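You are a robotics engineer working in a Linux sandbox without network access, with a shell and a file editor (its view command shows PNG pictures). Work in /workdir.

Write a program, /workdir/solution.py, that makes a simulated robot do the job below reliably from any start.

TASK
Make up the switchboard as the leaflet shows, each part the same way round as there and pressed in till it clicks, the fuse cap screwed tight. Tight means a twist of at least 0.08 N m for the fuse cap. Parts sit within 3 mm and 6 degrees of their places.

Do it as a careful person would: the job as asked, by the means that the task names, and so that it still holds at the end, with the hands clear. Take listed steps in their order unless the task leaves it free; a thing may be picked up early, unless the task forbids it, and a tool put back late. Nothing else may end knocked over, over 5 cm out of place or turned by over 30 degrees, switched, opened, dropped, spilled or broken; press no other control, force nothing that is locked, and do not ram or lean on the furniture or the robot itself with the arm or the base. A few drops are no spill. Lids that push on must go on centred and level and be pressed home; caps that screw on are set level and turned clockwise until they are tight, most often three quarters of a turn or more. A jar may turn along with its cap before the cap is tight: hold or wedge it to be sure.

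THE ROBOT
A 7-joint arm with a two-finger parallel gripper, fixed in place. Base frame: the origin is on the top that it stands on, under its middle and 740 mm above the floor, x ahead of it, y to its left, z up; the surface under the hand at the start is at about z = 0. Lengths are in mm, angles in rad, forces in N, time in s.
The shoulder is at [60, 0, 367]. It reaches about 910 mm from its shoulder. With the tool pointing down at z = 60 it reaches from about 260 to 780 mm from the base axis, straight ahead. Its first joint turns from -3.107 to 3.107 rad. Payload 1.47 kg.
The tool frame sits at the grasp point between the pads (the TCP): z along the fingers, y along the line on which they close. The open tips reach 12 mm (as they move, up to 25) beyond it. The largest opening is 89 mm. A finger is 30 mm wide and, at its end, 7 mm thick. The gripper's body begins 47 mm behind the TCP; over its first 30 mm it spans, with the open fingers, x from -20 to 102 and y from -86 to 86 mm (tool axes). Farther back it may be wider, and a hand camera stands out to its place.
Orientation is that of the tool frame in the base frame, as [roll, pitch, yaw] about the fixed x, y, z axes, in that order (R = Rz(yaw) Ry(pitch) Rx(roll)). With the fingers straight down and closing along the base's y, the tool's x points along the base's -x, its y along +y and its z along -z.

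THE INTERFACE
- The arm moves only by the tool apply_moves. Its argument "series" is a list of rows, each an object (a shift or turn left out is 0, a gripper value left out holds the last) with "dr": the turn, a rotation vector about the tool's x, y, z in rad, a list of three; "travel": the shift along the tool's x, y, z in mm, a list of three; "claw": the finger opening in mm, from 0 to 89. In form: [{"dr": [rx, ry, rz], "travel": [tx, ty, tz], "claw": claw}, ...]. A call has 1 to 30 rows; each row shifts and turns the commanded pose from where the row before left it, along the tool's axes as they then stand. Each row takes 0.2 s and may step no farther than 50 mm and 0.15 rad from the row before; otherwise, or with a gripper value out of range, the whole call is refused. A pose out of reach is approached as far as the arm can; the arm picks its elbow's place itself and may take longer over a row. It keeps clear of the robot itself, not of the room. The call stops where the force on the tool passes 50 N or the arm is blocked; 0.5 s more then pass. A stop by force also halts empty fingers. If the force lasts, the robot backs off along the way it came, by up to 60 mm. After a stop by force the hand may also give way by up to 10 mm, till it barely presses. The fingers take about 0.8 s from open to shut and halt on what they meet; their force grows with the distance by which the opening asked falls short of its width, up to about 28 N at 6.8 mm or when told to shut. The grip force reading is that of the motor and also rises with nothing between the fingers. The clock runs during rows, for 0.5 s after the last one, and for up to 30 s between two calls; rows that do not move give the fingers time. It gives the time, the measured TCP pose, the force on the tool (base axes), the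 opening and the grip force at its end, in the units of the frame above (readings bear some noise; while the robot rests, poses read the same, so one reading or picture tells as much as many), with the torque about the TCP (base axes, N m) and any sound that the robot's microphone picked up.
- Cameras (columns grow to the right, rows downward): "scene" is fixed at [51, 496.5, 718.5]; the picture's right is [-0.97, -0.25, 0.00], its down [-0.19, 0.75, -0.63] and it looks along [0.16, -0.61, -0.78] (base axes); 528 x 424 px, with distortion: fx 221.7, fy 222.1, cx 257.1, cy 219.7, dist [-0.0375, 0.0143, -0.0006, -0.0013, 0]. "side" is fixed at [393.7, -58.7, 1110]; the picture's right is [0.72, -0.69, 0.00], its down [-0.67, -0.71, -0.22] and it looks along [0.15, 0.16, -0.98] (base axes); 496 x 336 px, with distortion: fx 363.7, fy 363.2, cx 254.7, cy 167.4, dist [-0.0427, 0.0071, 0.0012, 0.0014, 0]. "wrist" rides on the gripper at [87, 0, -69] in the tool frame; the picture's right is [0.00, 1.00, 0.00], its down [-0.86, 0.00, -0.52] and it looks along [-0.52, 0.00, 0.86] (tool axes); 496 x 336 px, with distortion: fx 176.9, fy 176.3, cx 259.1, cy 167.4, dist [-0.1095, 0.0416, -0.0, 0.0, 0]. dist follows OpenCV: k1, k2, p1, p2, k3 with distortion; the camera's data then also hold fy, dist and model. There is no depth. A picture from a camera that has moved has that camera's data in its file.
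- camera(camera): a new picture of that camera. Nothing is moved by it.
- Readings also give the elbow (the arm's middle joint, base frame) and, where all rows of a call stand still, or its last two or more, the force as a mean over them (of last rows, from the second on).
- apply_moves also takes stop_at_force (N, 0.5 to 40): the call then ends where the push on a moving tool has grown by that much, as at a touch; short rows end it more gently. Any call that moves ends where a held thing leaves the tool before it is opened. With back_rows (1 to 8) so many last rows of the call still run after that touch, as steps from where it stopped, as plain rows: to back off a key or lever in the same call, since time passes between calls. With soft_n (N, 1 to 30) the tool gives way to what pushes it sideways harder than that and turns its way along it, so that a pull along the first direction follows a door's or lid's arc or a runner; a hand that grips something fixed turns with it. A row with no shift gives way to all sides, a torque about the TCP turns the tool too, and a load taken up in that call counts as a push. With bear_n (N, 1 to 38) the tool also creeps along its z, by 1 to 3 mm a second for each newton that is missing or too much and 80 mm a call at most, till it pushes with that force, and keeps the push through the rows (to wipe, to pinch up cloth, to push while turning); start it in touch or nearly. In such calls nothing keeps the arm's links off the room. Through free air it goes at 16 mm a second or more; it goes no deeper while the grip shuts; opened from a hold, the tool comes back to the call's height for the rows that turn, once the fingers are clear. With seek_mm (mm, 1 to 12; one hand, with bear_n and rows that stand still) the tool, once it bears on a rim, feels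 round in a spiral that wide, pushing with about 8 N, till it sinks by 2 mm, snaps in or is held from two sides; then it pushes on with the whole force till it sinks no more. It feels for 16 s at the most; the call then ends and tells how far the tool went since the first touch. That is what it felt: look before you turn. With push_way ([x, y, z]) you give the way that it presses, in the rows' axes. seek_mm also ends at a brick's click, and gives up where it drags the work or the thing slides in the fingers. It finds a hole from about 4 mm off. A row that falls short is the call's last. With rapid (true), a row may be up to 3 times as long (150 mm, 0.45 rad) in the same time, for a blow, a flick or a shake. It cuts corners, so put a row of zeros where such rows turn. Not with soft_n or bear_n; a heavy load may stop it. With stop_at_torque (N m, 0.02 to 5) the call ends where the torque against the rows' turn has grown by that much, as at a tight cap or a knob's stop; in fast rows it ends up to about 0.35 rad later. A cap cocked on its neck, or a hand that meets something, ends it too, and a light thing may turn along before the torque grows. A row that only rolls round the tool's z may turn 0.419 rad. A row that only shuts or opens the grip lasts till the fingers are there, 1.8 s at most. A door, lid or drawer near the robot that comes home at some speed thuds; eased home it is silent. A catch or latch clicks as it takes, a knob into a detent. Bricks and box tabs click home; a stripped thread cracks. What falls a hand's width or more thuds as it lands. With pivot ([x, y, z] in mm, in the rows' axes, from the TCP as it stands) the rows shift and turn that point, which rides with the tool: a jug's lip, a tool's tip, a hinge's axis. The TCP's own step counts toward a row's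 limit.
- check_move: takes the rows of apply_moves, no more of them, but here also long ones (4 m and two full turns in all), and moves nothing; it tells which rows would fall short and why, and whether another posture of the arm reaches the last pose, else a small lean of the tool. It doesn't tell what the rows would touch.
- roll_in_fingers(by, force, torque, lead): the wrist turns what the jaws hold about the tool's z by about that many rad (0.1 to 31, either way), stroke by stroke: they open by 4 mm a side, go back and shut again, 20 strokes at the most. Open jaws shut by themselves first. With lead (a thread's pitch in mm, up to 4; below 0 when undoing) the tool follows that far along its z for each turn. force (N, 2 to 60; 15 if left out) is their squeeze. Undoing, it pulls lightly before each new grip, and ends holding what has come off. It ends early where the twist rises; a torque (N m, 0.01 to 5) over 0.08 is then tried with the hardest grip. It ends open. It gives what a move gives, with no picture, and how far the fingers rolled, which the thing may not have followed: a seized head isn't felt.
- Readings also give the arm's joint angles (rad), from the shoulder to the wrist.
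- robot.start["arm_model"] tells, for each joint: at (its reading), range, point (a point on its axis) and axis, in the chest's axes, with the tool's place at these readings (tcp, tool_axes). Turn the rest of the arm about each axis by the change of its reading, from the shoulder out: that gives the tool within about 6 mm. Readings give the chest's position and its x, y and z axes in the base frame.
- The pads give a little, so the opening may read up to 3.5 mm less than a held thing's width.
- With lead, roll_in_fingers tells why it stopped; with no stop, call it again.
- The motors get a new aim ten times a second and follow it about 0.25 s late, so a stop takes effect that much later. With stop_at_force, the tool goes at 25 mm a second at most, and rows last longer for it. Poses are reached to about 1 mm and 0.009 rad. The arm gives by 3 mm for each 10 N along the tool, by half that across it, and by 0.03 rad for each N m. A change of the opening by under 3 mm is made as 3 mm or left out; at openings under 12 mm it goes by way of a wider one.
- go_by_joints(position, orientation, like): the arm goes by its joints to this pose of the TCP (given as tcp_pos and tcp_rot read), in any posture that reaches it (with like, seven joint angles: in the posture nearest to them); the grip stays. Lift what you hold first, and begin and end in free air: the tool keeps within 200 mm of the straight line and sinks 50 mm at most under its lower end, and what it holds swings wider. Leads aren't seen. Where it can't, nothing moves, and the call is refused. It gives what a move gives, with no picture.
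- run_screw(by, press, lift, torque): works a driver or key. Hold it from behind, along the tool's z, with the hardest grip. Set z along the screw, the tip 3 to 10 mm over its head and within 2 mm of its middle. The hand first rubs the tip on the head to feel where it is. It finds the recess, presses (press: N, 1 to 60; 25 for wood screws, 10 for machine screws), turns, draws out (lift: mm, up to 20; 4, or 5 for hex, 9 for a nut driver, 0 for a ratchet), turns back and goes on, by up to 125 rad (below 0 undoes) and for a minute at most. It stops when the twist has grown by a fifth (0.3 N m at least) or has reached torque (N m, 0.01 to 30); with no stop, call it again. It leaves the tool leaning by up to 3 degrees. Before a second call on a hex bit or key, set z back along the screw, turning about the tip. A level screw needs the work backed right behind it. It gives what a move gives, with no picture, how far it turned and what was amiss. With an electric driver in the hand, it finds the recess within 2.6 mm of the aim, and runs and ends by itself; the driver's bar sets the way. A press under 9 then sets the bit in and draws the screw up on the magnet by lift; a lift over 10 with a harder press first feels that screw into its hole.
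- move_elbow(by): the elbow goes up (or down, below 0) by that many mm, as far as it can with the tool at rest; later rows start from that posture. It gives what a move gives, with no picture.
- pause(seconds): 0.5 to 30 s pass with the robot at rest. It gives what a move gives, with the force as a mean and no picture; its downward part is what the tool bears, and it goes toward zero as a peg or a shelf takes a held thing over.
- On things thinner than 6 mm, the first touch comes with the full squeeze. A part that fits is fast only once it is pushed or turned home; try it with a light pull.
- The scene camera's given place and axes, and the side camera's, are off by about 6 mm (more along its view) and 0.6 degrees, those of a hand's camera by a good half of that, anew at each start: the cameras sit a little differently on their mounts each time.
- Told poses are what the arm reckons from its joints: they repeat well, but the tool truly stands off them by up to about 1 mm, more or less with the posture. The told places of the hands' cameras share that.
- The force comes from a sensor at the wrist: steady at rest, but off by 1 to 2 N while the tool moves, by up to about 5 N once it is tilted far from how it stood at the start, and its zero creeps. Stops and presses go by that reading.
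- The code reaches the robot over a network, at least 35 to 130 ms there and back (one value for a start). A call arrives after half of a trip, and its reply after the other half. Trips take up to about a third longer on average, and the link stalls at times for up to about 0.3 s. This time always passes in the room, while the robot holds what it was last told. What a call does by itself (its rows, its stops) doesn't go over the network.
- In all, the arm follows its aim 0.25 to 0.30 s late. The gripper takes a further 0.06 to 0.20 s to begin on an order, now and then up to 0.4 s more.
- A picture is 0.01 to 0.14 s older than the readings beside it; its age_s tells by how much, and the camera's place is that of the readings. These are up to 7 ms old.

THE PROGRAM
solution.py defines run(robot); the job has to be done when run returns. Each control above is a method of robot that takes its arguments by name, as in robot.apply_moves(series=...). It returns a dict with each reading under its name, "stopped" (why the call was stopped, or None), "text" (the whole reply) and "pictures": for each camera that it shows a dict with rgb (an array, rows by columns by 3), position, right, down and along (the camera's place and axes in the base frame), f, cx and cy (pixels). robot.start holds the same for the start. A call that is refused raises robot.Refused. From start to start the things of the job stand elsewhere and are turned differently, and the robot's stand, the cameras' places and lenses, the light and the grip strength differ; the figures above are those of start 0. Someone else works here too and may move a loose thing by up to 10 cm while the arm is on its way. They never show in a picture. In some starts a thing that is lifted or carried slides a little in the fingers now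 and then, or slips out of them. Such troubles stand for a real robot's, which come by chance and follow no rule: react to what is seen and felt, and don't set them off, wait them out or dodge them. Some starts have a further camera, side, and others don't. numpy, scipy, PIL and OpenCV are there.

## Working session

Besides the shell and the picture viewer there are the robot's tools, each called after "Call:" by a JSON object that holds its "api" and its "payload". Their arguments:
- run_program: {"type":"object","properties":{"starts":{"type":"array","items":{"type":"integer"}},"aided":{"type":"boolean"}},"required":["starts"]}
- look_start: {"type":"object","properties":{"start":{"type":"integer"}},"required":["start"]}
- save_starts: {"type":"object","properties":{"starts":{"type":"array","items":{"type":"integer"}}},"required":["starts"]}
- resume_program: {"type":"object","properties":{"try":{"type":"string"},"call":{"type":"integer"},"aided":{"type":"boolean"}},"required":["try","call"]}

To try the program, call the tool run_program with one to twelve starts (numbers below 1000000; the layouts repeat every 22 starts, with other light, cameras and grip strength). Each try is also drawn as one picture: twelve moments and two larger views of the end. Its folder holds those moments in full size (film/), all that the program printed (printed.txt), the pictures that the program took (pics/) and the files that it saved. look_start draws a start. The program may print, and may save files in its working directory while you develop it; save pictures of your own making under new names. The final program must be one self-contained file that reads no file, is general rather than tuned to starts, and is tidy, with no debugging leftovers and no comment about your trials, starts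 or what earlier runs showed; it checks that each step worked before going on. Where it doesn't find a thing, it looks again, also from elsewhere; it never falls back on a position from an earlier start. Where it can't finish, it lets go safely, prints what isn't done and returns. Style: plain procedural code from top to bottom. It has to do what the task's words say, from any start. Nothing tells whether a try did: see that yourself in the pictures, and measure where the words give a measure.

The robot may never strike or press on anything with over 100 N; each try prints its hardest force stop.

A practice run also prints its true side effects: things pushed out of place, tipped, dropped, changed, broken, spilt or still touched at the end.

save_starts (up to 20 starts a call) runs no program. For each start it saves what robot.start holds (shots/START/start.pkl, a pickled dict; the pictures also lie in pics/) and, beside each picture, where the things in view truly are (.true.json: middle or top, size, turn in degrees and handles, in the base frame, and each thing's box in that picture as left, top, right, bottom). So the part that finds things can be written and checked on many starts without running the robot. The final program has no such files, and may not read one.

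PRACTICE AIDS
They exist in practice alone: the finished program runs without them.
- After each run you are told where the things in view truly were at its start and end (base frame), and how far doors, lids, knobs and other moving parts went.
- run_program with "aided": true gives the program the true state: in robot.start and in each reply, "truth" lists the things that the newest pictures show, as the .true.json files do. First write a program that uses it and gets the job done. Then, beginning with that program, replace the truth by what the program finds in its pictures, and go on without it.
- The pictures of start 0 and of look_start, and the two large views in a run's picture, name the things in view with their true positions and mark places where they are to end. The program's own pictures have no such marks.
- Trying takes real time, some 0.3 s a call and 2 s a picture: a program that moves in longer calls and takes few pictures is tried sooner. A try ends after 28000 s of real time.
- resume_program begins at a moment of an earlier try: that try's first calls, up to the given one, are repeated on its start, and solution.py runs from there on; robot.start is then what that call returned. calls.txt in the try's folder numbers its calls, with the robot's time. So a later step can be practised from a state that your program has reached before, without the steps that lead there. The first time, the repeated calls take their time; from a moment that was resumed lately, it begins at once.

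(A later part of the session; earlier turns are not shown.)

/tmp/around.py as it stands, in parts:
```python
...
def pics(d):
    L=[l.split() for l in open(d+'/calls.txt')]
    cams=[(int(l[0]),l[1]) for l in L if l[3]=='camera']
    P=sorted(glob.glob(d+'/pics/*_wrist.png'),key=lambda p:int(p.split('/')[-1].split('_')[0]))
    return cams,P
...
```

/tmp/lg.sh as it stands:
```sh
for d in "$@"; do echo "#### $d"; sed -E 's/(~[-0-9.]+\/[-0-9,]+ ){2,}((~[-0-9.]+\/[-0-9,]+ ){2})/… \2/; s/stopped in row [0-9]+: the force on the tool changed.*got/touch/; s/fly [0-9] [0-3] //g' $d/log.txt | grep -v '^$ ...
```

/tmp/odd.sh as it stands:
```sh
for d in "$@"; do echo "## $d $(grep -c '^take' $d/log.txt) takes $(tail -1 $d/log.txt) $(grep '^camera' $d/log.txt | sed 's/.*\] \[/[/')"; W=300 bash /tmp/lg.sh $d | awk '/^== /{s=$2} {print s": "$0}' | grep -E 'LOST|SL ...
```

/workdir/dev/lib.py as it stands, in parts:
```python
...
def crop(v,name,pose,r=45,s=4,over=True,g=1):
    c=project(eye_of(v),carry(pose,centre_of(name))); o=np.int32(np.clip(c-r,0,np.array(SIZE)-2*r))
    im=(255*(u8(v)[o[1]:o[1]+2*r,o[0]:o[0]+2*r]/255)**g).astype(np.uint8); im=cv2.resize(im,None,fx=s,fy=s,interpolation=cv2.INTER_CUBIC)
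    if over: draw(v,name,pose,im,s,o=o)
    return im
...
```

```bash
cd /workdir && C=170 bash /tmp/odd.sh runs/049_* | head -80
```

```text
## runs/049_start172 26 takes END t=1194 real 2081 [0.96 0.87 0.82] 19
18: #87 inspect fuse cap {}
## runs/049_start173 24 takes END t=1121 real 1968 [1.06 1.   0.96] 19
3: thumb lift 1.1
9: thumb lift 1.1
## runs/049_start174 29 takes END t=1252 real 2125 [0.95 0.9  0.88] 19
0: #17 inspect neutral bar {}
3: thumb lift 1.2
9: thumb lift 1.3
10: thumb lift 1.1
14: thumb lift 1.1
## runs/049_start175 28 takes END t=1142 real 2049 [1.02 1.01 1.03] 19
7: thumb lift 1.1
9: thumb lift 1.3
11: grasp False [1.8 0.7 4.6] 55.1 of 45.0
11: grasp False [2.5 0.3 4.6] 55.1 of 45.0
11: grasp False [3.  0.7 4.7] 55.1 of 45.0
11: grasp False [2.5 1.1 4.6] 55.1 of 45.0
## runs/049_start176 23 takes END t=1078 real 2086 [0.89 0.87 0.86] 19
3: thumb lift 1.7
6: thumb lift 1.9
8: thumb lift 1.4
9: thumb lift 2.1
10: thumb lift 1.5
11: thumb lift 1.4
13: thumb lift 1.2
14: thumb lift 2.3
## runs/049_start177 23 takes END t=1048 real 1973 [1.1  1.14 1.2 ] 19
9: thumb lift 1.0
10: #40 grip -0.18 0.64 SLID [1.  0.3 2.6] [1. 0. 1.] board 0.72 [0.3 0.4] -0.11 floor 5.0 probe 17.4 False … ~1.8/0,0,0 ~-0.8/0,0,0 no click
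12: #49 grip -0.17 0.77 SLID [-0.9 -0.5  5.6] [-0. -1.  0.] board 0.89 [2.1 0.5] 0.26 floor 0.5 probe 21.7 True seek 2.1 [1.1 0.5] … ~0.8/-5,2,16 ~0.1/-5,3,16 click
14: #58 grip -0.03 0.61 SLID [0.  0.5 4.3] [0. 1. 0.] board 0.90 [1.8 0.2] 0.29 floor 11.0 probe 21.1 True seek 13.1 [-2.2  0.4] ~1.9/-1,0,4 ~-0.6/-1,0,3 no click
## runs/049_start178 24 takes END t=1124 real 2038 [1.   0.96 0.96] 19
3: thumb lift 1.1
8: thumb lift 1.0
9: thumb lift 1.6
10: thumb lift 1.1
11: thumb lift 1.2
14: thumb lift 1.2
## runs/049_start179 27 takes END t=1255 real 2170 [0.93 0.88 0.87] 19
7: thumb lift 1.0
## runs/049_start180 25 takes END t=1140 real 2124 [0.88 0.89 0.92] 19
7: #29 inspect light switch {}
9: thumb lift 1.1
11: thumb lift 1.1
18:     moved 5.9 5.9° t0
   width grasp True [ 0.8 -0.2 -0.1] 0.0 of 45.0
## runs/049_start181 25 takes END t=1162 real 2194 [1.08 1.02 0.95] 19
7:     moved 6.0 16.7° t21
9: thumb lift 1.1
## runs/049_start182 23 takes END t=1131 real 2163 [1.12 1.02 0.99] 19
9: thumb lift 1.1
## runs/049_start183 24 takes END t=1095 real 2008 [0.89 0.88 0.89] 19
5: thumb lift 1.1
9: thumb lift 1.2
13: thumb lift 1.3
```

```bash
cd /workdir && sed -n 1,30p solution.py && echo ... && sed -n 1925,1980p solution.py && grep -n -i "trial\|earlier run\|start [0-9]\|debug\|todo\|log(" solution.py | grep -v "np.log" | head; md5sum solution.py; cp solution.py final_v2.py
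```

```text
"""Makes up the switchboard with the wrist camera, the force sensor and the microphone.

The parts are found by fitting solid models to the pictures, gripped where the hand has room,
stood upright where need be, and pressed into their places in the leaflet's order.
Lengths are in mm, angles in rad and forces in N. A pose is a pair (position, rotation matrix).
"""
import itertools
import re

import cv2
import numpy as np
from scipy import ndimage, optimize
from scipy.spatial.transform import Rotation

UP = np.array([0., 0., 1.])
RANDOM = np.random.default_rng(1)


# ---------------------------------------------------------------- poses

def turn(vector):
    return cv2.Rodrigues(np.asarray(vector, float))[0]


def turns(vectors):
    return Rotation.from_rotvec(vectors).as_matrix()


def spins(angles):
    return turns(np.outer(angles, UP))
...
    else:
        for distance, spins_to_try in ((300, (-1.3, 0, 1.3)), (240, (-1.9, -.6, .7))):
            views = look_at((*last[0][:2], 25), distance, spins_to_try)
            left = review(views)
            rummage(name, views, last, True)
            look_closer(left[:3])
            if name not in missing():
                break
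    inside = [thing for thing in named(name) if lies_in(name, thing['pose'], seat)]
    hidden = name in missing() and np.hypot(*(last[0] - seat[0])[:2]) < 40
    NOW['lift'] = entry_of(name) + 5
    home = (inside or hidden) and name != 'fuse cap' and not name.endswith('bar') and press_home(name, seat)
    if home and inside:
        forget(inside[0])
    return home


def fit(name, place):
    """Gets a part of this name home at its place, trying anew after a mishap."""
    if name in FRAMES:
        measure_board(look_at(WORLD['board'][0] + UP * 60, 220, (-1.5, 1.5)))
    NOW['clicks'] = NOW['stuck'] = 0
    for _ in range(20):
        plan = take(name, place)
        if plan and put_in(chain(place, placed(yaw=plan['spin']))) or 'missed' in NOW and fell_in(name, place):
            WORLD['open'].remove(name)
            WORLD['fitted'].append((name, place))
            return
    raise RuntimeError('the %s did not go home' % name)


def withdraw():
    """Sets down what the hand still holds and takes the hand clear."""
    try:
        if holding():
            set_down(placed())
    except Exception:
        slide(shifted(NOW['tool'], -UP * 200), 8, stop_at_force=4)
        release(14)
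    slide(shifted(NOW['tool'], -NOW['tool'][1][:, 2] * 80))


def run(robot):
    """Finds the parts and fits them one after the other."""
    NOW['robot'] = robot
    note(robot.start)
    read_arm(robot.start)
    WORLD['open'] = [name for name, *_ in STEPS]
    try:
        survey()
        for name, *spot in STEPS:
            fit(name, placed(*spot))
        print('The switchboard is made up.')
    except Exception as trouble:
        print('Stopped: %s. Not fitted: %s.' % (trouble, ', '.join(WORLD['open'])))
    withdraw()
e3036e0c2262e80d25520b7317181822  solution.py
```

Call:
{"api": "run_program", "payload": {"starts": [184,185,186,187,188,189,190,191,192,193,194,195]}}

```text
start 184: the program ran to its end; ended at 1294 s after 824 calls; force stops 0; side effects: none; picture: runs/050_start184/film.png
truly, at the start (base frame, mm): neutral bar middle [437.0, 387.0, 21.0], turned 52.0 degrees; earth bar middle [567.0, 322.0, 21.0], turned 2.0 degrees; grey grid middle [235.0, 341.0, 26.0], turned 0.0 degrees; indicator lamp middle [219.0, 219.0, 29.0], turned 0.0 degrees; fuse holder middle [655.0, 219.0, 30.0], turned 0.0 degrees; light switch middle [335.0, 234.0, 30.0], turned 87.0 degrees; light switch middle [166.0, 219.0, 30.0], turned 0.0 degrees; light switch middle [531.0, 367.0, 30.0], turned -128.0 degrees; bell push middle [728.0, 215.0, 30.0], turned 120.0 degrees; fan regulator middle [243.0, 141.0, 32.0], turned 0.0 degrees; socket module middle [332.0, 149.0, 28.0], turned 78.0 degrees; socket module middle [797.0, 74.0, 21.0], turned 165.0 degrees; charger module middle [624.0, 76.0, 16.0], turned 88.0 degrees; power switch middle [272.0, 219.0, 30.0], turned 0.0 degrees; power switch middle [862.0, 240.0, 30.0], turned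 91.0 degrees; gold face plate middle [745.0, 341.0, 28.0], turned 0.0 degrees
truly, at the end (base frame, mm): neutral bar middle [440.0, 214.0, 25.0], turned 0.0 degrees; earth bar middle [540.0, 214.0, 25.0], turned 0.0 degrees; grey grid middle [490.0, 214.0, 59.0], turned 0.0 degrees; indicator lamp middle [408.0, 249.0, 60.0], turned 0.0 degrees; fuse holder middle [432.0, 248.0, 61.0], turned 0.0 degrees; light switch middle [502.0, 249.0, 62.0], turned 0.0 degrees; light switch middle [455.0, 249.0, 62.0], turned 0.0 degrees; light switch middle [479.0, 249.0, 62.0], turned 0.0 degrees; bell push middle [526.0, 248.0, 62.0], turned 0.0 degrees; fan regulator middle [561.0, 248.0, 63.0], turned 0.0 degrees; socket module middle [420.0, 180.0, 59.0], turned 0.0 degrees; socket module middle [490.0, 180.0, 59.0], turned 0.0 degrees; charger module middle [561.0, 180.0, 59.0], turned 0.0 degrees; power switch middle [455.0, 181.0, 61.0], turned 0.0 degrees; power switch middle [526.0, 180.0, 62.0], turned 0.0 degrees; gold face plate middle [490.0, 214.0, 69.0], turned 0.0 degrees
The switchboard is made up.

start 185: the program ran to its end; ended at 1171 s after 819 calls; force stops 0; side effects: none; picture: runs/050_start185/film.png
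truly, at the start (base frame, mm): neutral bar middle [448.0, 90.0, 21.0], turned -22.0 degrees; earth bar middle [614.0, -22.0, 21.0], turned -130.0 degrees; grey grid middle [337.0, 216.0, 26.0], turned -45.0 degrees; indicator lamp middle [239.0, 141.0, 29.0], turned -45.0 degrees; fuse holder middle [547.0, -167.0, 30.0], turned -45.0 degrees; light switch middle [305.0, 56.0, 30.0], turned 170.0 degrees; light switch middle [202.0, 179.0, 30.0], turned -45.0 degrees; light switch middle [585.0, -204.0, 30.0], turned -45.0 degrees; bell push middle [622.0, -242.0, 30.0], turned -45.0 degrees; fan regulator middle [201.0, 69.0, 32.0], turned -45.0 degrees; socket module middle [255.0, 15.0, 28.0], turned -45.0 degrees; socket module middle [552.0, -370.0, 22.0], turned 56.0 degrees; charger module middle [361.0, -231.0, 16.0], turned -177.0 degrees; power switch middle [276.0, 104.0, 30.0], turned -45.0 degrees; power switch middle [714.0, -343.0, 24.0], turned -102.0 degrees; gold face plate middle [697.0, -144.0, 28.0], turned -45.0 degrees
truly, at the end (base frame, mm): neutral bar middle [392.0, -19.0, 25.0], turned -45.0 degrees; earth bar middle [463.0, -90.0, 25.0], turned -46.0 degrees; grey grid middle [427.0, -54.0, 59.0], turned -45.0 degrees; indicator lamp middle [394.0, 28.0, 61.0], turned -45.0 degrees; fuse holder middle [410.0, 11.0, 62.0], turned -45.0 degrees; light switch middle [443.0, -22.0, 62.0], turned -45.0 degrees; light switch middle [460.0, -38.0, 62.0], turned -45.0 degrees; light switch middle [427.0, -5.0, 61.0], turned -45.0 degrees; bell push middle [477.0, -55.0, 62.0], turned -45.0 degrees; fan regulator middle [501.0, -80.0, 63.0], turned -45.0 degrees; socket module middle [354.0, -29.0, 59.0], turned -45.0 degrees; socket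 module middle [403.0, -79.0, 59.0], turned -45.0 degrees; charger module middle [453.0, -128.0, 59.0], turned 135.0 degrees; power switch middle [379.0, -54.0, 61.0], turned -45.0 degrees; power switch middle [429.0, -103.0, 62.0], turned -45.0 degrees; gold face plate middle [427.0, -54.0, 69.0], turned -45.0 degrees
The switchboard is made up.

start 186: the program ran to its end; ended at 1160 s after 801 calls; force stops 0; side effects: none; picture: runs/050_start186/film.png
truly, at the start (base frame, mm): neutral bar middle [492.0, 55.0, 21.0], turned 146.0 degrees; earth bar middle [581.0, 3.0, 21.0], turned -23.0 degrees; grey grid middle [337.0, 216.0, 26.0], turned -45.0 degrees; indicator lamp middle [239.0, 141.0, 29.0], turned -45.0 degrees; fuse holder middle [547.0, -167.0, 30.0], turned -45.0 degrees; light switch middle [314.0, 66.0, 30.0], turned -45.0 degrees; light switch middle [202.0, 179.0, 30.0], turned -45.0 degrees; light switch middle [600.0, 47.0, 30.0], turned -137.0 degrees; bell push middle [585.0, -225.0, 30.0], turned -153.0 degrees; fan regulator middle [318.0, -136.0, 26.0], turned 142.0 degrees; socket module middle [255.0, 15.0, 28.0], turned -45.0 degrees; socket module middle [653.0, -401.0, 24.0], turned 100.0 degrees; charger module middle [488.0, -211.0, 28.0], turned -116.0 degrees; power switch middle [276.0, 104.0, 30.0], turned -45.0 degrees; power switch middle [663.0, -313.0, 30.0], turned 88.0 degrees; gold face plate middle [697.0, -144.0, 28.0], turned -45.0 degrees
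truly, at the end (base frame, mm): neutral bar middle [392.0, -19.0, 25.0], turned 135.0 degrees; earth bar middle [463.0, -89.0, 25.0], turned -45.0 degrees; grey grid middle [428.0, -54.0, 59.0], turned -45.0 degrees; indicator lamp middle [394.0, 28.0, 61.0], turned -45.0 degrees; fuse holder middle [410.0, 11.0, 62.0], turned -45.0 degrees; light switch middle [427.0, -5.0, 62.0], turned -45.0 degrees; light switch middle [460.0, -38.0, 62.0], turned -45.0 degrees; light switch middle [443.0, -22.0, 61.0], turned -45.0 degrees; bell push middle [477.0, -55.0, 62.0], turned -45.0 degrees; fan regulator middle [502.0, -80.0, 63.0], turned -44.0 degrees; socket module middle [354.0, -28.0, 59.0], turned -45.0 degrees; socket module middle [404.0, -78.0, 59.0], turned -45.0 degrees; charger module middle [454.0, -128.0, 59.0], turned 135.0 degrees; power switch middle [429.0, -103.0, 62.0], turned -45.0 degrees; power switch middle [379.0, -53.0, 61.0], turned -45.0 degrees; gold face plate middle [428.0, -54.0, 69.0], turned -45.0 degrees
The switchboard is made up.

start 187: the program ran to its end; ended at 1433 s after 926 calls; force stops 0; side effects: none; picture: runs/050_start187/film.png
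truly, at the start (base frame, mm): neutral bar middle [387.0, -401.0, 21.0], turned -28.0 degrees; earth bar middle [443.0, -407.0, 21.0], turned 74.0 degrees; grey grid middle [391.0, -85.0, 26.0], turned -90.0 degrees; indicator lamp middle [273.0, 93.0, 22.0], turned 170.0 degrees; fuse holder middle [269.0, -505.0, 30.0], turned -90.0 degrees; light switch middle [269.0, -175.0, 30.0], turned -90.0 degrees; light switch middle [269.0, -16.0, 30.0], turned -90.0 degrees; light switch middle [269.0, -558.0, 30.0], turned -90.0 degrees; bell push middle [272.0, -647.0, 30.0], turned -26.0 degrees; fan regulator middle [199.0, -176.0, 32.0], turned 53.0 degrees; socket module middle [101.0, -390.0, 16.0], turned 134.0 degrees; socket module middle [120.0, -547.0, 16.0], turned 73.0 degrees; charger module middle [116.0, -297.0, 16.0], turned -4.0 degrees; power switch middle [269.0, -122.0, 30.0], turned -90.0 degrees; power switch middle [219.0, -773.0, 11.0], turned 32.0 degrees; gold face plate middle [391.0, -595.0, 28.0], turned -90.0 degrees
truly, at the end (base frame, mm): neutral bar middle [264.0, -290.0, 25.0], turned -91.0 degrees; earth bar middle [264.0, -390.0, 25.0], turned 90.0 degrees; grey grid middle [264.0, -340.0, 59.0], turned -90.0 degrees; indicator lamp middle [299.0, -258.0, 61.0], turned 90.0 degrees; fuse holder middle [298.0, -282.0, 61.0], turned -90.0 degrees; light switch middle [299.0, -329.0, 62.0], turned -90.0 degrees; light switch middle [298.0, -352.0, 62.0], turned -90.0 degrees; light switch middle [299.0, -305.0, 61.0], turned -90.0 degrees; bell push middle [298.0, -376.0, 62.0], turned -90.0 degrees; fan regulator middle [298.0, -411.0, 63.0], turned -91.0 degrees; socket module middle [230.0, -340.0, 59.0], turned -91.0 degrees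; socket module middle [231.0, -269.0, 59.0], turned -91.0 degrees; charger module middle [230.0, -410.0, 59.0], turned -90.0 degrees; power switch middle [231.0, -305.0, 62.0], turned -90.0 degrees; power switch middle [230.0, -375.0, 62.0], turned -90.0 degrees; gold face plate middle [264.0, -340.0, 69.0], turned -90.0 degrees
The switchboard is made up.

start 188: the program ran to its end; ended at 1033 s after 713 calls; force stops 0; side effects: none; picture: runs/050_start188/film.png
truly, at the start (base frame, mm): neutral bar middle [403.0, -418.0, 21.0], turned 107.0 degrees; earth bar middle [150.0, -260.0, 21.0], turned 67.0 degrees; grey grid middle [615.0, -391.0, 26.0], turned 180.0 degrees; indicator lamp middle [631.0, -269.0, 29.0], turned 180.0 degrees; fuse holder middle [195.0, -269.0, 30.0], turned 180.0 degrees; light switch middle [525.0, -269.0, 30.0], turned 180.0 degrees; light switch middle [684.0, -269.0, 30.0], turned 180.0 degrees; light switch middle [283.0, -434.0, 30.0], turned 107.0 degrees; bell push middle [-18.0, -250.0, 30.0], turned 159.0 degrees; fan regulator middle [607.0, -191.0, 32.0], turned 180.0 degrees; socket module middle [396.0, -120.0, 16.0], turned -120.0 degrees; socket module middle [60.0, -196.0, 28.0], turned -67.0 degrees; charger module middle [296.0, -105.0, 16.0], turned -162.0 degrees; power switch middle [578.0, -269.0, 30.0], turned 180.0 degrees; power switch middle [71.0, -258.0, 30.0], turned -109.0 degrees; gold face plate middle [105.0, -391.0, 28.0], turned 180.0 degrees
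truly, at the end (base frame, mm): neutral bar middle [410.0, -264.0, 25.0], turned 0.0 degrees; earth bar middle [310.0, -264.0, 25.0], turned -180.0 degrees; grey grid middle [360.0, -264.0, 59.0], turned -180.0 degrees; indicator lamp middle [443.0, -298.0, 60.0], turned 180.0 degrees; fuse holder middle [419.0, -298.0, 61.0], turned -180.0 degrees; light switch middle [372.0, -298.0, 61.0], turned -180.0 degrees; light switch middle [396.0, -298.0, 62.0], turned 180.0 degrees; light switch middle [349.0, -298.0, 61.0], turned -180.0 degrees; bell push middle [325.0, -298.0, 61.0], turned -180.0 degrees; fan regulator middle [290.0, -298.0, 63.0], turned -180.0 degrees; socket module middle [431.0, -230.0, 59.0], turned 180.0 degrees; socket module middle [360.0, -230.0, 59.0], turned -180.0 degrees; charger module middle [290.0, -230.0, 59.0], turned 180.0 degrees; power switch middle [396.0, -230.0, 61.0], turned 180.0 degrees; power switch middle [325.0, -230.0, 62.0], turned -180.0 degrees; gold face plate middle [360.0, -264.0, 69.0], turned -180.0 degrees
The switchboard is made up.

start 189: the program ran to its end; ended at 1090 s after 759 calls; force stops 0; side effects: none; picture: runs/050_start189/film.png
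truly, at the start (base frame, mm): neutral bar middle [566.0, 60.0, 21.0], turned -39.0 degrees; earth bar middle [605.0, -56.0, 21.0], turned 138.0 degrees; grey grid middle [407.0, 146.0, 26.0], turned -45.0 degrees; indicator lamp middle [310.0, 71.0, 29.0], turned -45.0 degrees; fuse holder middle [674.0, -57.0, 30.0], turned 130.0 degrees; light switch middle [385.0, -4.0, 30.0], turned -45.0 degrees; light switch middle [211.0, 207.0, 11.0], turned -27.0 degrees; light switch middle [655.0, -275.0, 30.0], turned -45.0 degrees; bell push middle [693.0, -313.0, 30.0], turned -45.0 degrees; fan regulator middle [406.0, -194.0, 32.0], turned -47.0 degrees; socket module middle [326.0, -56.0, 28.0], turned -45.0 degrees; socket module middle [563.0, -348.0, 28.0], turned -138.0 degrees; charger module middle [476.0, -312.0, 16.0], turned -142.0 degrees; power switch middle [347.0, 33.0, 30.0], turned -45.0 degrees; power switch middle [730.0, -350.0, 30.0], turned -45.0 degrees; gold face plate middle [768.0, -215.0, 28.0], turned -45.0 degrees
truly, at the end (base frame, mm): neutral bar middle [463.0, -89.0, 25.0], turned -46.0 degrees; earth bar middle [533.0, -160.0, 25.0], turned 135.0 degrees; grey grid middle [498.0, -125.0, 59.0], turned -45.0 degrees; indicator lamp middle [465.0, -42.0, 60.0], turned -45.0 degrees; fuse holder middle [481.0, -59.0, 61.0], turned 135.0 degrees; light switch middle [514.0, -92.0, 62.0], turned -45.0 degrees; light switch middle [531.0, -109.0, 62.0], turned -45.0 degrees; light switch middle [498.0, -76.0, 62.0], turned -46.0 degrees; bell push middle [547.0, -126.0, 62.0], turned -45.0 degrees; fan regulator middle [572.0, -151.0, 63.0], turned -45.0 degrees; socket module middle [424.0, -99.0, 59.0], turned -45.0 degrees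; socket module middle [474.0, -149.0, 59.0], turned -45.0 degrees; charger module middle [524.0, -199.0, 59.0], turned 135.0 degrees; power switch middle [449.0, -124.0, 62.0], turned -45.0 degrees; power switch middle [499.0, -174.0, 61.0], turned -46.0 degrees; gold face plate middle [498.0, -125.0, 69.0], turned -45.0 degrees
The switchboard is made up.

start 190: the program ran to its end; ended at 1054 s after 736 calls; force stops 0; side effects: none; picture: runs/050_start190/film.png
truly, at the start (base frame, mm): neutral bar middle [514.0, 32.0, 21.0], turned 124.0 degrees; earth bar middle [609.0, -74.0, 21.0], turned -45.0 degrees; grey grid middle [407.0, 146.0, 26.0], turned -45.0 degrees; indicator lamp middle [310.0, 71.0, 29.0], turned -45.0 degrees; fuse holder middle [618.0, -238.0, 30.0], turned -45.0 degrees; light switch middle [385.0, -4.0, 30.0], turned -45.0 degrees; light switch middle [272.0, 108.0, 30.0], turned -45.0 degrees; light switch middle [655.0, -275.0, 30.0], turned -45.0 degrees; bell push middle [693.0, -313.0, 30.0], turned -45.0 degrees; fan regulator middle [272.0, -1.0, 32.0], turned -45.0 degrees; socket module middle [326.0, -56.0, 28.0], turned -45.0 degrees; socket module middle [572.0, -357.0, 28.0], turned 14.0 degrees; charger module middle [430.0, -266.0, 16.0], turned 172.0 degrees; power switch middle [347.0, 33.0, 30.0], turned -45.0 degrees; power switch middle [743.0, -371.0, 30.0], turned 90.0 degrees; gold face plate middle [768.0, -215.0, 28.0], turned -45.0 degrees
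truly, at the end (base frame, mm): neutral bar middle [463.0, -89.0, 25.0], turned 135.0 degrees; earth bar middle [534.0, -160.0, 25.0], turned -45.0 degrees; grey grid middle [498.0, -124.0, 59.0], turned -45.0 degrees; indicator lamp middle [465.0, -42.0, 61.0], turned -45.0 degrees; fuse holder middle [481.0, -59.0, 61.0], turned -45.0 degrees; light switch middle [514.0, -92.0, 62.0], turned -45.0 degrees; light switch middle [531.0, -108.0, 61.0], turned -45.0 degrees; light switch middle [498.0, -75.0, 61.0], turned -45.0 degrees; bell push middle [548.0, -125.0, 61.0], turned -45.0 degrees; fan regulator middle [572.0, -150.0, 63.0], turned -45.0 degrees; socket module middle [425.0, -98.0, 59.0], turned -45.0 degrees; socket module middle [474.0, -148.0, 59.0], turned -45.0 degrees; charger module middle [524.0, -198.0, 59.0], turned 135.0 degrees; power switch middle [450.0, -123.0, 62.0], turned -45.0 degrees; power switch middle [500.0, -173.0, 62.0], turned -45.0 degrees; gold face plate middle [498.0, -124.0, 69.0], turned -45.0 degrees
The switchboard is made up.

start 191: the program ran to its end; ended at 1046 s after 728 calls; force stops 0; side effects: none; picture: runs/050_start191/film.png
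truly, at the start (base frame, mm): neutral bar middle [522.0, 18.0, 21.0], turned 171.0 degrees; earth bar middle [645.0, -10.0, 21.0], turned -53.0 degrees; grey grid middle [407.0, 146.0, 26.0], turned -45.0 degrees; indicator lamp middle [310.0, 71.0, 29.0], turned -45.0 degrees; fuse holder middle [604.0, -242.0, 30.0], turned -14.0 degrees; light switch middle [385.0, -4.0, 30.0], turned -45.0 degrees; light switch middle [272.0, 108.0, 30.0], turned -45.0 degrees; light switch middle [655.0, -275.0, 30.0], turned -45.0 degrees; bell push middle [693.0, -313.0, 30.0], turned -45.0 degrees; fan regulator middle [272.0, -1.0, 32.0], turned -45.0 degrees; socket module middle [326.0, -56.0, 28.0], turned -45.0 degrees; socket module middle [631.0, -462.0, 16.0], turned -120.0 degrees; charger module middle [512.0, -380.0, 16.0], turned -171.0 degrees; power switch middle [347.0, 33.0, 30.0], turned -45.0 degrees; power switch middle [730.0, -350.0, 30.0], turned -45.0 degrees; gold face plate middle [768.0, -215.0, 28.0], turned -45.0 degrees
truly, at the end (base frame, mm): neutral bar middle [463.0, -89.0, 25.0], turned 135.0 degrees; earth bar middle [534.0, -160.0, 25.0], turned -45.0 degrees; grey grid middle [498.0, -125.0, 59.0], turned -45.0 degrees; indicator lamp middle [465.0, -42.0, 60.0], turned -45.0 degrees; fuse holder middle [481.0, -59.0, 61.0], turned -45.0 degrees; light switch middle [515.0, -92.0, 61.0], turned -45.0 degrees; light switch middle [531.0, -109.0, 62.0], turned -45.0 degrees; light switch middle [498.0, -75.0, 61.0], turned -45.0 degrees; bell push middle [548.0, -125.0, 62.0], turned -45.0 degrees; fan regulator middle [572.0, -150.0, 63.0], turned -45.0 degrees; socket module middle [425.0, -99.0, 59.0], turned -45.0 degrees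; socket module middle [474.0, -149.0, 59.0], turned -45.0 degrees; charger module middle [524.0, -198.0, 59.0], turned 135.0 degrees; power switch middle [450.0, -123.0, 62.0], turned -45.0 degrees; power switch middle [500.0, -173.0, 62.0], turned -45.0 degrees; gold face plate middle [498.0, -125.0, 69.0], turned -45.0 degrees
The switchboard is made up.

start 192: the program ran to its end; ended at 1110 s after 746 calls; force stops 0; side effects: none; picture: runs/050_start192/film.png
truly, at the start (base frame, mm): neutral bar middle [566.0, -29.0, 21.0], turned -22.0 degrees; earth bar middle [639.0, -82.0, 21.0], turned -45.0 degrees; grey grid middle [407.0, 146.0, 26.0], turned -45.0 degrees; indicator lamp middle [310.0, 71.0, 29.0], turned -45.0 degrees; fuse holder middle [618.0, -238.0, 30.0], turned -45.0 degrees; light switch middle [385.0, -4.0, 30.0], turned -45.0 degrees; light switch middle [272.0, 108.0, 30.0], turned -45.0 degrees; light switch middle [662.0, -42.0, 30.0], turned 124.0 degrees; bell push middle [693.0, -313.0, 30.0], turned -45.0 degrees; fan regulator middle [272.0, -1.0, 32.0], turned -45.0 degrees; socket module middle [423.0, -211.0, 28.0], turned 47.0 degrees; socket module middle [607.0, -467.0, 16.0], turned 85.0 degrees; charger module middle [519.0, -351.0, 16.0], turned -140.0 degrees; power switch middle [536.0, 40.0, 30.0], turned -117.0 degrees; power switch middle [738.0, -374.0, 30.0], turned 80.0 degrees; gold face plate middle [768.0, -215.0, 28.0], turned -45.0 degrees
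truly, at the end (base frame, mm): neutral bar middle [463.0, -89.0, 25.0], turned -45.0 degrees; earth bar middle [534.0, -160.0, 25.0], turned -45.0 degrees; grey grid middle [499.0, -124.0, 59.0], turned -45.0 degrees; indicator lamp middle [465.0, -42.0, 61.0], turned -45.0 degrees; fuse holder middle [481.0, -59.0, 61.0], turned -45.0 degrees; light switch middle [498.0, -75.0, 61.0], turned -46.0 degrees; light switch middle [531.0, -108.0, 61.0], turned -45.0 degrees; light switch middle [515.0, -92.0, 62.0], turned -45.0 degrees; bell push middle [548.0, -125.0, 62.0], turned -45.0 degrees; fan regulator middle [572.0, -150.0, 63.0], turned -45.0 degrees; socket module middle [425.0, -98.0, 59.0], turned -45.0 degrees; socket module middle [474.0, -148.0, 59.0], turned -45.0 degrees; charger module middle [524.0, -198.0, 59.0], turned 135.0 degrees; power switch middle [450.0, -123.0, 61.0], turned -45.0 degrees; power switch middle [500.0, -173.0, 62.0], turned -45.0 degrees; gold face plate middle [499.0, -124.0, 69.0], turned -45.0 degrees
The switchboard is made up.

start 193: the program ran to its end; ended at 1105 s after 755 calls; force stops 0; side effects: none; picture: runs/050_start193/film.png
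truly, at the start (base frame, mm): neutral bar middle [583.0, 20.0, 21.0], turned -97.0 degrees; earth bar middle [527.0, 45.0, 21.0], turned 42.0 degrees; grey grid middle [407.0, 146.0, 26.0], turned -45.0 degrees; indicator lamp middle [310.0, 71.0, 29.0], turned -45.0 degrees; fuse holder middle [618.0, -238.0, 30.0], turned -45.0 degrees; light switch middle [385.0, -4.0, 30.0], turned -45.0 degrees; light switch middle [272.0, 108.0, 30.0], turned -45.0 degrees; light switch middle [655.0, -275.0, 30.0], turned -45.0 degrees; bell push middle [750.0, -402.0, 30.0], turned -139.0 degrees; fan regulator middle [272.0, -1.0, 32.0], turned -45.0 degrees; socket module middle [326.0, -56.0, 28.0], turned -45.0 degrees; socket module middle [621.0, -351.0, 28.0], turned -45.0 degrees; charger module middle [530.0, -372.0, 16.0], turned -153.0 degrees; power switch middle [347.0, 33.0, 30.0], turned -45.0 degrees; power switch middle [730.0, -350.0, 30.0], turned -45.0 degrees; gold face plate middle [768.0, -215.0, 28.0], turned -45.0 degrees
truly, at the end (base frame, mm): neutral bar middle [463.0, -89.0, 25.0], turned 135.0 degrees; earth bar middle [534.0, -160.0, 25.0], turned -45.0 degrees; grey grid middle [499.0, -125.0, 59.0], turned -45.0 degrees; indicator lamp middle [465.0, -42.0, 61.0], turned -45.0 degrees; fuse holder middle [481.0, -59.0, 61.0], turned -45.0 degrees; light switch middle [515.0, -92.0, 62.0], turned -45.0 degrees; light switch middle [531.0, -109.0, 62.0], turned -45.0 degrees; light switch middle [498.0, -76.0, 62.0], turned -45.0 degrees; bell push middle [548.0, -126.0, 61.0], turned -45.0 degrees; fan regulator middle [573.0, -151.0, 63.0], turned -45.0 degrees; socket module middle [475.0, -149.0, 59.0], turned -45.0 degrees;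 socket module middle [425.0, -99.0, 59.0], turned -45.0 degrees; charger module middle [525.0, -199.0, 59.0], turned 135.0 degrees; power switch middle [450.0, -124.0, 61.0], turned -45.0 degrees; power switch middle [500.0, -173.0, 62.0], turned -45.0 degrees; gold face plate middle [499.0, -125.0, 69.0], turned -45.0 degrees
The switchboard is made up.

start 194: the program ran to its end; ended at 1210 s after 798 calls; force stops 0; side effects: none; picture: runs/050_start194/film.png
truly, at the start (base frame, mm): neutral bar middle [554.0, -41.0, 21.0], turned -51.0 degrees; earth bar middle [598.0, 40.0, 21.0], turned -41.0 degrees; grey grid middle [372.0, 181.0, 26.0], turned -45.0 degrees; indicator lamp middle [274.0, 106.0, 29.0], turned -45.0 degrees; fuse holder middle [558.0, -206.0, 30.0], turned -145.0 degrees; light switch middle [519.0, 89.0, 30.0], turned 33.0 degrees; light switch middle [237.0, 144.0, 30.0], turned -45.0 degrees; light switch middle [620.0, -240.0, 30.0], turned -45.0 degrees; bell push middle [658.0, -277.0, 30.0], turned -45.0 degrees; fan regulator middle [236.0, 34.0, 32.0], turned -45.0 degrees; socket module middle [291.0, -21.0, 28.0], turned -45.0 degrees; socket module middle [524.0, -390.0, 16.0], turned 152.0 degrees; charger module middle [499.0, -310.0, 24.0], turned -90.0 degrees; power switch middle [312.0, 69.0, 30.0], turned -45.0 degrees; power switch middle [716.0, -342.0, 30.0], turned 137.0 degrees; gold face plate middle [733.0, -180.0, 28.0], turned -45.0 degrees
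truly, at the end (base frame, mm): neutral bar middle [427.0, -54.0, 25.0], turned -45.0 degrees; earth bar middle [498.0, -125.0, 25.0], turned -45.0 degrees; grey grid middle [463.0, -90.0, 59.0], turned -45.0 degrees; indicator lamp middle [429.0, -7.0, 60.0], turned -45.0 degrees; fuse holder middle [445.0, -24.0, 61.0], turned 135.0 degrees; light switch middle [479.0, -57.0, 62.0], turned -45.0 degrees; light switch middle [495.0, -74.0, 62.0], turned -45.0 degrees; light switch middle [462.0, -40.0, 61.0], turned -45.0 degrees; bell push middle [512.0, -90.0, 62.0], turned -45.0 degrees; fan regulator middle [536.0, -116.0, 63.0], turned -45.0 degrees; socket module middle [439.0, -114.0, 59.0], turned -45.0 degrees; socket module middle [389.0, -64.0, 59.0], turned -45.0 degrees; charger module middle [488.0, -164.0, 59.0], turned -45.0 degrees; power switch middle [414.0, -89.0, 62.0], turned -45.0 degrees; power switch middle [464.0, -138.0, 62.0], turned -45.0 degrees; gold face plate middle [463.0, -90.0, 69.0], turned -45.0 degrees
The switchboard is made up.

start 195: the program ran to its end; ended at 1148 s after 754 calls; force stops 0; side effects: none; picture: runs/050_start195/film.png
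truly, at the start (base frame, mm): neutral bar middle [571.0, 14.0, 21.0], turned -117.0 degrees; earth bar middle [649.0, -115.0, 21.0], turned 174.0 degrees; grey grid middle [407.0, 146.0, 26.0], turned -45.0 degrees; indicator lamp middle [310.0, 71.0, 29.0], turned -45.0 degrees; fuse holder middle [602.0, -234.0, 30.0], turned -102.0 degrees; light switch middle [385.0, -4.0, 30.0], turned -45.0 degrees; light switch middle [272.0, 108.0, 30.0], turned -45.0 degrees; light switch middle [655.0, -275.0, 30.0], turned -45.0 degrees; bell push middle [759.0, -395.0, 30.0], turned 87.0 degrees; fan regulator middle [272.0, -1.0, 32.0], turned -45.0 degrees; socket module middle [400.0, -264.0, 16.0], turned -139.0 degrees; socket module middle [593.0, -422.0, 16.0], turned -130.0 degrees; charger module middle [504.0, -370.0, 16.0], turned 142.0 degrees; power switch middle [347.0, 33.0, 30.0], turned -45.0 degrees; power switch middle [716.0, -330.0, 30.0], turned -130.0 degrees; gold face plate middle [768.0, -215.0, 28.0], turned -45.0 degrees
truly, at the end (base frame, mm): neutral bar middle [463.0, -89.0, 25.0], turned -45.0 degrees; earth bar middle [534.0, -160.0, 25.0], turned 135.0 degrees; grey grid middle [499.0, -125.0, 59.0], turned -45.0 degrees; indicator lamp middle [465.0, -42.0, 60.0], turned -45.0 degrees; fuse holder middle [481.0, -59.0, 61.0], turned -45.0 degrees; light switch middle [515.0, -92.0, 61.0], turned -45.0 degrees; light switch middle [531.0, -109.0, 61.0], turned -45.0 degrees; light switch middle [498.0, -76.0, 62.0], turned -45.0 degrees; bell push middle [548.0, -126.0, 62.0], turned -45.0 degrees; fan regulator middle [572.0, -151.0, 63.0], turned -45.0 degrees; socket module middle [475.0, -149.0, 59.0], turned -45.0 degrees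; socket module middle [425.0, -99.0, 59.0], turned -45.0 degrees; charger module middle [524.0, -199.0, 59.0], turned 135.0 degrees; power switch middle [450.0, -124.0, 62.0], turned -45.0 degrees; power switch middle [500.0, -174.0, 61.0], turned -45.0 degrees; gold face plate middle [499.0, -125.0, 69.0], turned -45.0 degrees
The switchboard is made up.
```

```bash
cd /workdir && python3 - <<'E'
from PIL import Image, ImageDraw
import glob
fs=sorted(glob.glob('runs/050_start*/film.png'))
print(Image.open(fs[0]).size)
W,H=350,289
m=Image.new('RGB',(W*4,H*3))
for i,f in enumerate(fs):
    im=Image.open(f).convert('RGB').crop((830,600,1180,889))
    ImageDraw.Draw(im).text((4,4),f.split('/')[1],fill=(255,255,0))
    m.paste(im,((i%4)*W,(i//4)*H))
m.save('/tmp/m050.png')
E
ls runs/050_start184 runs/050_start184/film; ls runs/050_start184/pics | tail -5; head -5 runs/050_start184/calls.txt; tail -25 runs/050_start184/calls.txt; cat /tmp/around.py
```

```text
(1280, 1000)
runs/050_start184:
calls.txt
film
film.png
pics
printed.txt
solution.py

runs/050_start184/film:
00_0s.png
01_37s.png
02_102s.png
03_148s.png
04_208s.png
05_319s.png
06_442s.png
07_682s.png
08_799s.png
09_934s.png
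10_1152s.png
11_1294s.png
861_wrist.png
865_wrist.json
865_wrist.png
873_wrist.json
873_wrist.png
1 3.6 s go_by_joints
2 4.5 s apply_moves
3 4.7 s camera
4 8.4 s go_by_joints
5 9.2 s apply_moves
800 1202.8 s apply_moves
801 1204.1 s apply_moves
802 1205.0 s apply_moves
803 1205.2 s camera
804 1208.3 s go_by_joints
805 1209.6 s apply_moves
806 1210.5 s apply_moves
807 1210.6 s camera
808 1213.7 s apply_moves
809 1215.1 s apply_moves
810 1216.4 s apply_moves
811 1218.5 s go_by_joints
812 1220.5 s go_by_joints
813 1222.2 s apply_moves
814 1222.3 s camera
815 1223.5 s apply_moves
816 1224.6 s apply_moves
817 1225.7 s apply_moves
818 1228.5 s apply_moves
819 1230.0 s apply_moves
820 1269.6 s roll_in_fingers
821 1289.9 s roll_in_fingers
822 1291.0 s apply_moves
823 1292.0 s apply_moves
824 1293.5 s apply_moves
import sys,glob
from PIL import Image, ImageDraw
def pics(d):
    L=[l.split() for l in open(d+'/calls.txt')]
    cams=[(int(l[0]),l[1]) for l in L if l[3]=='camera']
    P=sorted(glob.glob(d+'/pics/*_wrist.png'),key=lambda p:int(p.split('/')[-1].split('_')[0]))
    return cams,P
def sheet(items,out,cols=4,w=400):
    h=w*336//496
    M=Image.new('RGB',(cols*w,h*((len(items)+cols-1)//cols)))
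    for i,(p,t) in enumerate(items):
        im=Image.open(p).convert('RGB').resize((w,h),Image.LANCZOS); ImageDraw.Draw(im).text((4,4),t,fill=(0,255,255))
        M.paste(im,((i%cols)*w,(i//cols)*h))
    M.save(out)
if __name__=='__main__':
    items=[]
    for spec in sys.argv[2:]:
        d,a,b=spec.split(':'); cams,P=pics(d)
        off=len(P)-len(cams); print(d,len(P),len(cams))
        items+=[(P[i+off],'%s c%d %ss'%(d[-3:],c,t)) for i,(c,t) in enumerate(cams) if int(a)<=c<=int(b)]
    print(len(items)); sheet(items,sys.argv[1])
```

View /tmp/m050.png

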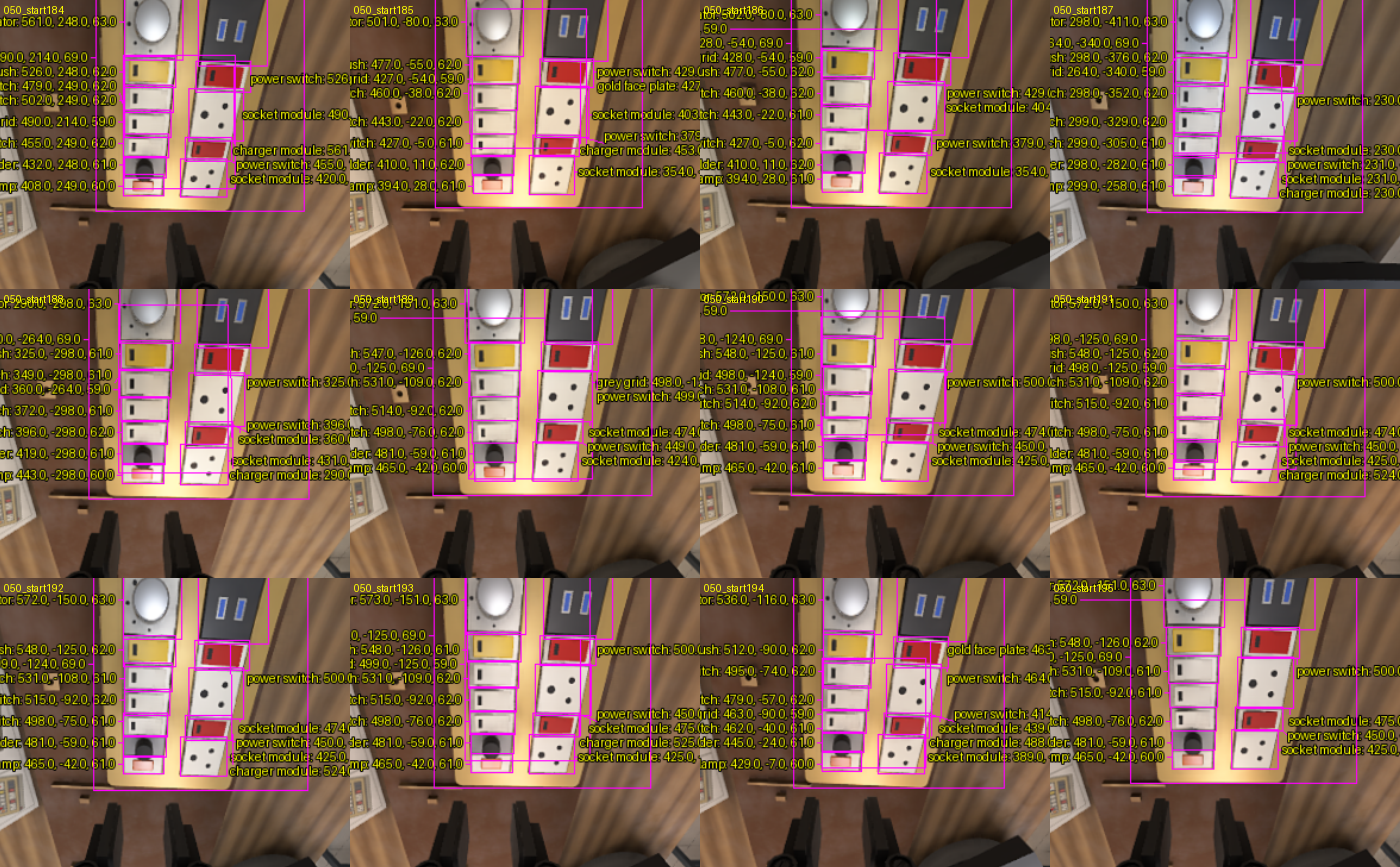

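```bash
cd /workdir && python3 - <<'E'
import re,glob,sys
sys.path.insert(0,'/tmp')
from around import pics,sheet
code={'go_by_joints':'g','apply_moves':'.','camera':'C','roll_in_fingers':'R','pause':'p','check_move':'k','move_elbow':'e'}
for d in sorted(glob.glob('runs/050_start*')):
    L=[l.split() for l in open(d+'/calls.txt')]
    s=''.join(code.get(l[3],'?') for l in L)
    print(d,[(m.start()+1,m.end(),m.group().count('C')) for m in re.finditer(r'(g+\.C){3,}',s)], 'rolls',s.count('R'))
items=[]
for n in (184,185,187,189):
    d='runs/050_start%d'%n
    cams,P=pics(d)
    items+=[(P[-1],str(n))]
from PIL import Image
m=Image.new('RGB',(1400,948))
for i,(p,t) in enumerate(items):
    m.paste(Image.open(p).convert('RGB').resize((700,474),Image.LANCZOS),((i%2)*700,(i//2)*474))
m.save('/tmp/a.png')
E
grep -n "SYMM\|HALF\|symmetr" solution.py | head; grep -n "def screw_cap" -A28 solution.py; ls /workdir
```

```text
runs/050_start184 [(1, 42, 14), (675, 683, 3)] rolls 2
runs/050_start185 [(1, 36, 12), (760, 768, 3)] rolls 2
runs/050_start186 [(1, 36, 12)] rolls 2
runs/050_start187 [(1, 36, 12)] rolls 2
runs/050_start188 [(1, 36, 12), (636, 654, 6)] rolls 2
runs/050_start189 [(1, 36, 12)] rolls 2
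runs/050_start190 [(1, 36, 12)] rolls 2
runs/050_start191 [(1, 36, 12)] rolls 2
runs/050_start192 [(1, 42, 14)] rolls 2
runs/050_start193 [(1, 36, 12)] rolls 2
runs/050_start194 [(1, 42, 14)] rolls 2
runs/050_start195 [(1, 36, 12)] rolls 2
1839:def screw_cap():
1840-    """Turns the cap on its holder till it is tight, undoing it if it binds early. Tells whether it got tight."""
1841-    act([{}] * 4, bear_n=4)
1842-    rolled = 0
1843-    for _ in range(5):
1844-        reply = note(NOW['robot'].roll_in_fingers(by=12, force=20, torque=.14, lead=1))
1845-        rolled += reply['fingers rolled']
1846-        if 'nothing' in (reply['stopped'] or ''):
1847-            break
1848-        if 'torque asked for' in (reply['stopped'] or ''):
1849-            if rolled > 4:
1850-                return True
1851-            note(NOW['robot'].roll_in_fingers(by=-rolled - 2, force=20, lead=-1))
1852-            rolled = 0
1853-    return False
1854-
1855-
1856-def lead_in(name, seat):
1857-    """Brings the held part into its place, as far as the fingers may go. Tells whether it is in."""
1858-    entry, floor = entry_of(name), lowest_lift(seat, NOW['grip'], NOW['width'], obstacles(NOW['held']))
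1859-    for nudge in NUDGES:
1860-        goal = chain(shifted(seat, seat[1] @ (*nudge, 0)), NOW['grip'])
1861-        reach(shifted(goal, UP * (entry + 2.5)))
1862-        NOW['clicks'] = 0
1863-        met = holding() and touch_down(min(entry + 2.5 - floor, 16 if name == 'fuse cap' else 8))
1864-        if not holding():
1865-            return False
1866-        if met and lift_of(seat) > max(entry - 2.5, floor + 1.5) and entry > 5:
1867-            act([{}] * 2, bear_n=4, seek_mm=3, push_way=list(-UP @ NOW['tool'][1]))
__pycache__
bak
base.py
dev
exp.py
final_v1.py
final_v2.py
meas.py
pics
runs
shots
solution.py
start0
tl.py
up.py
v
```

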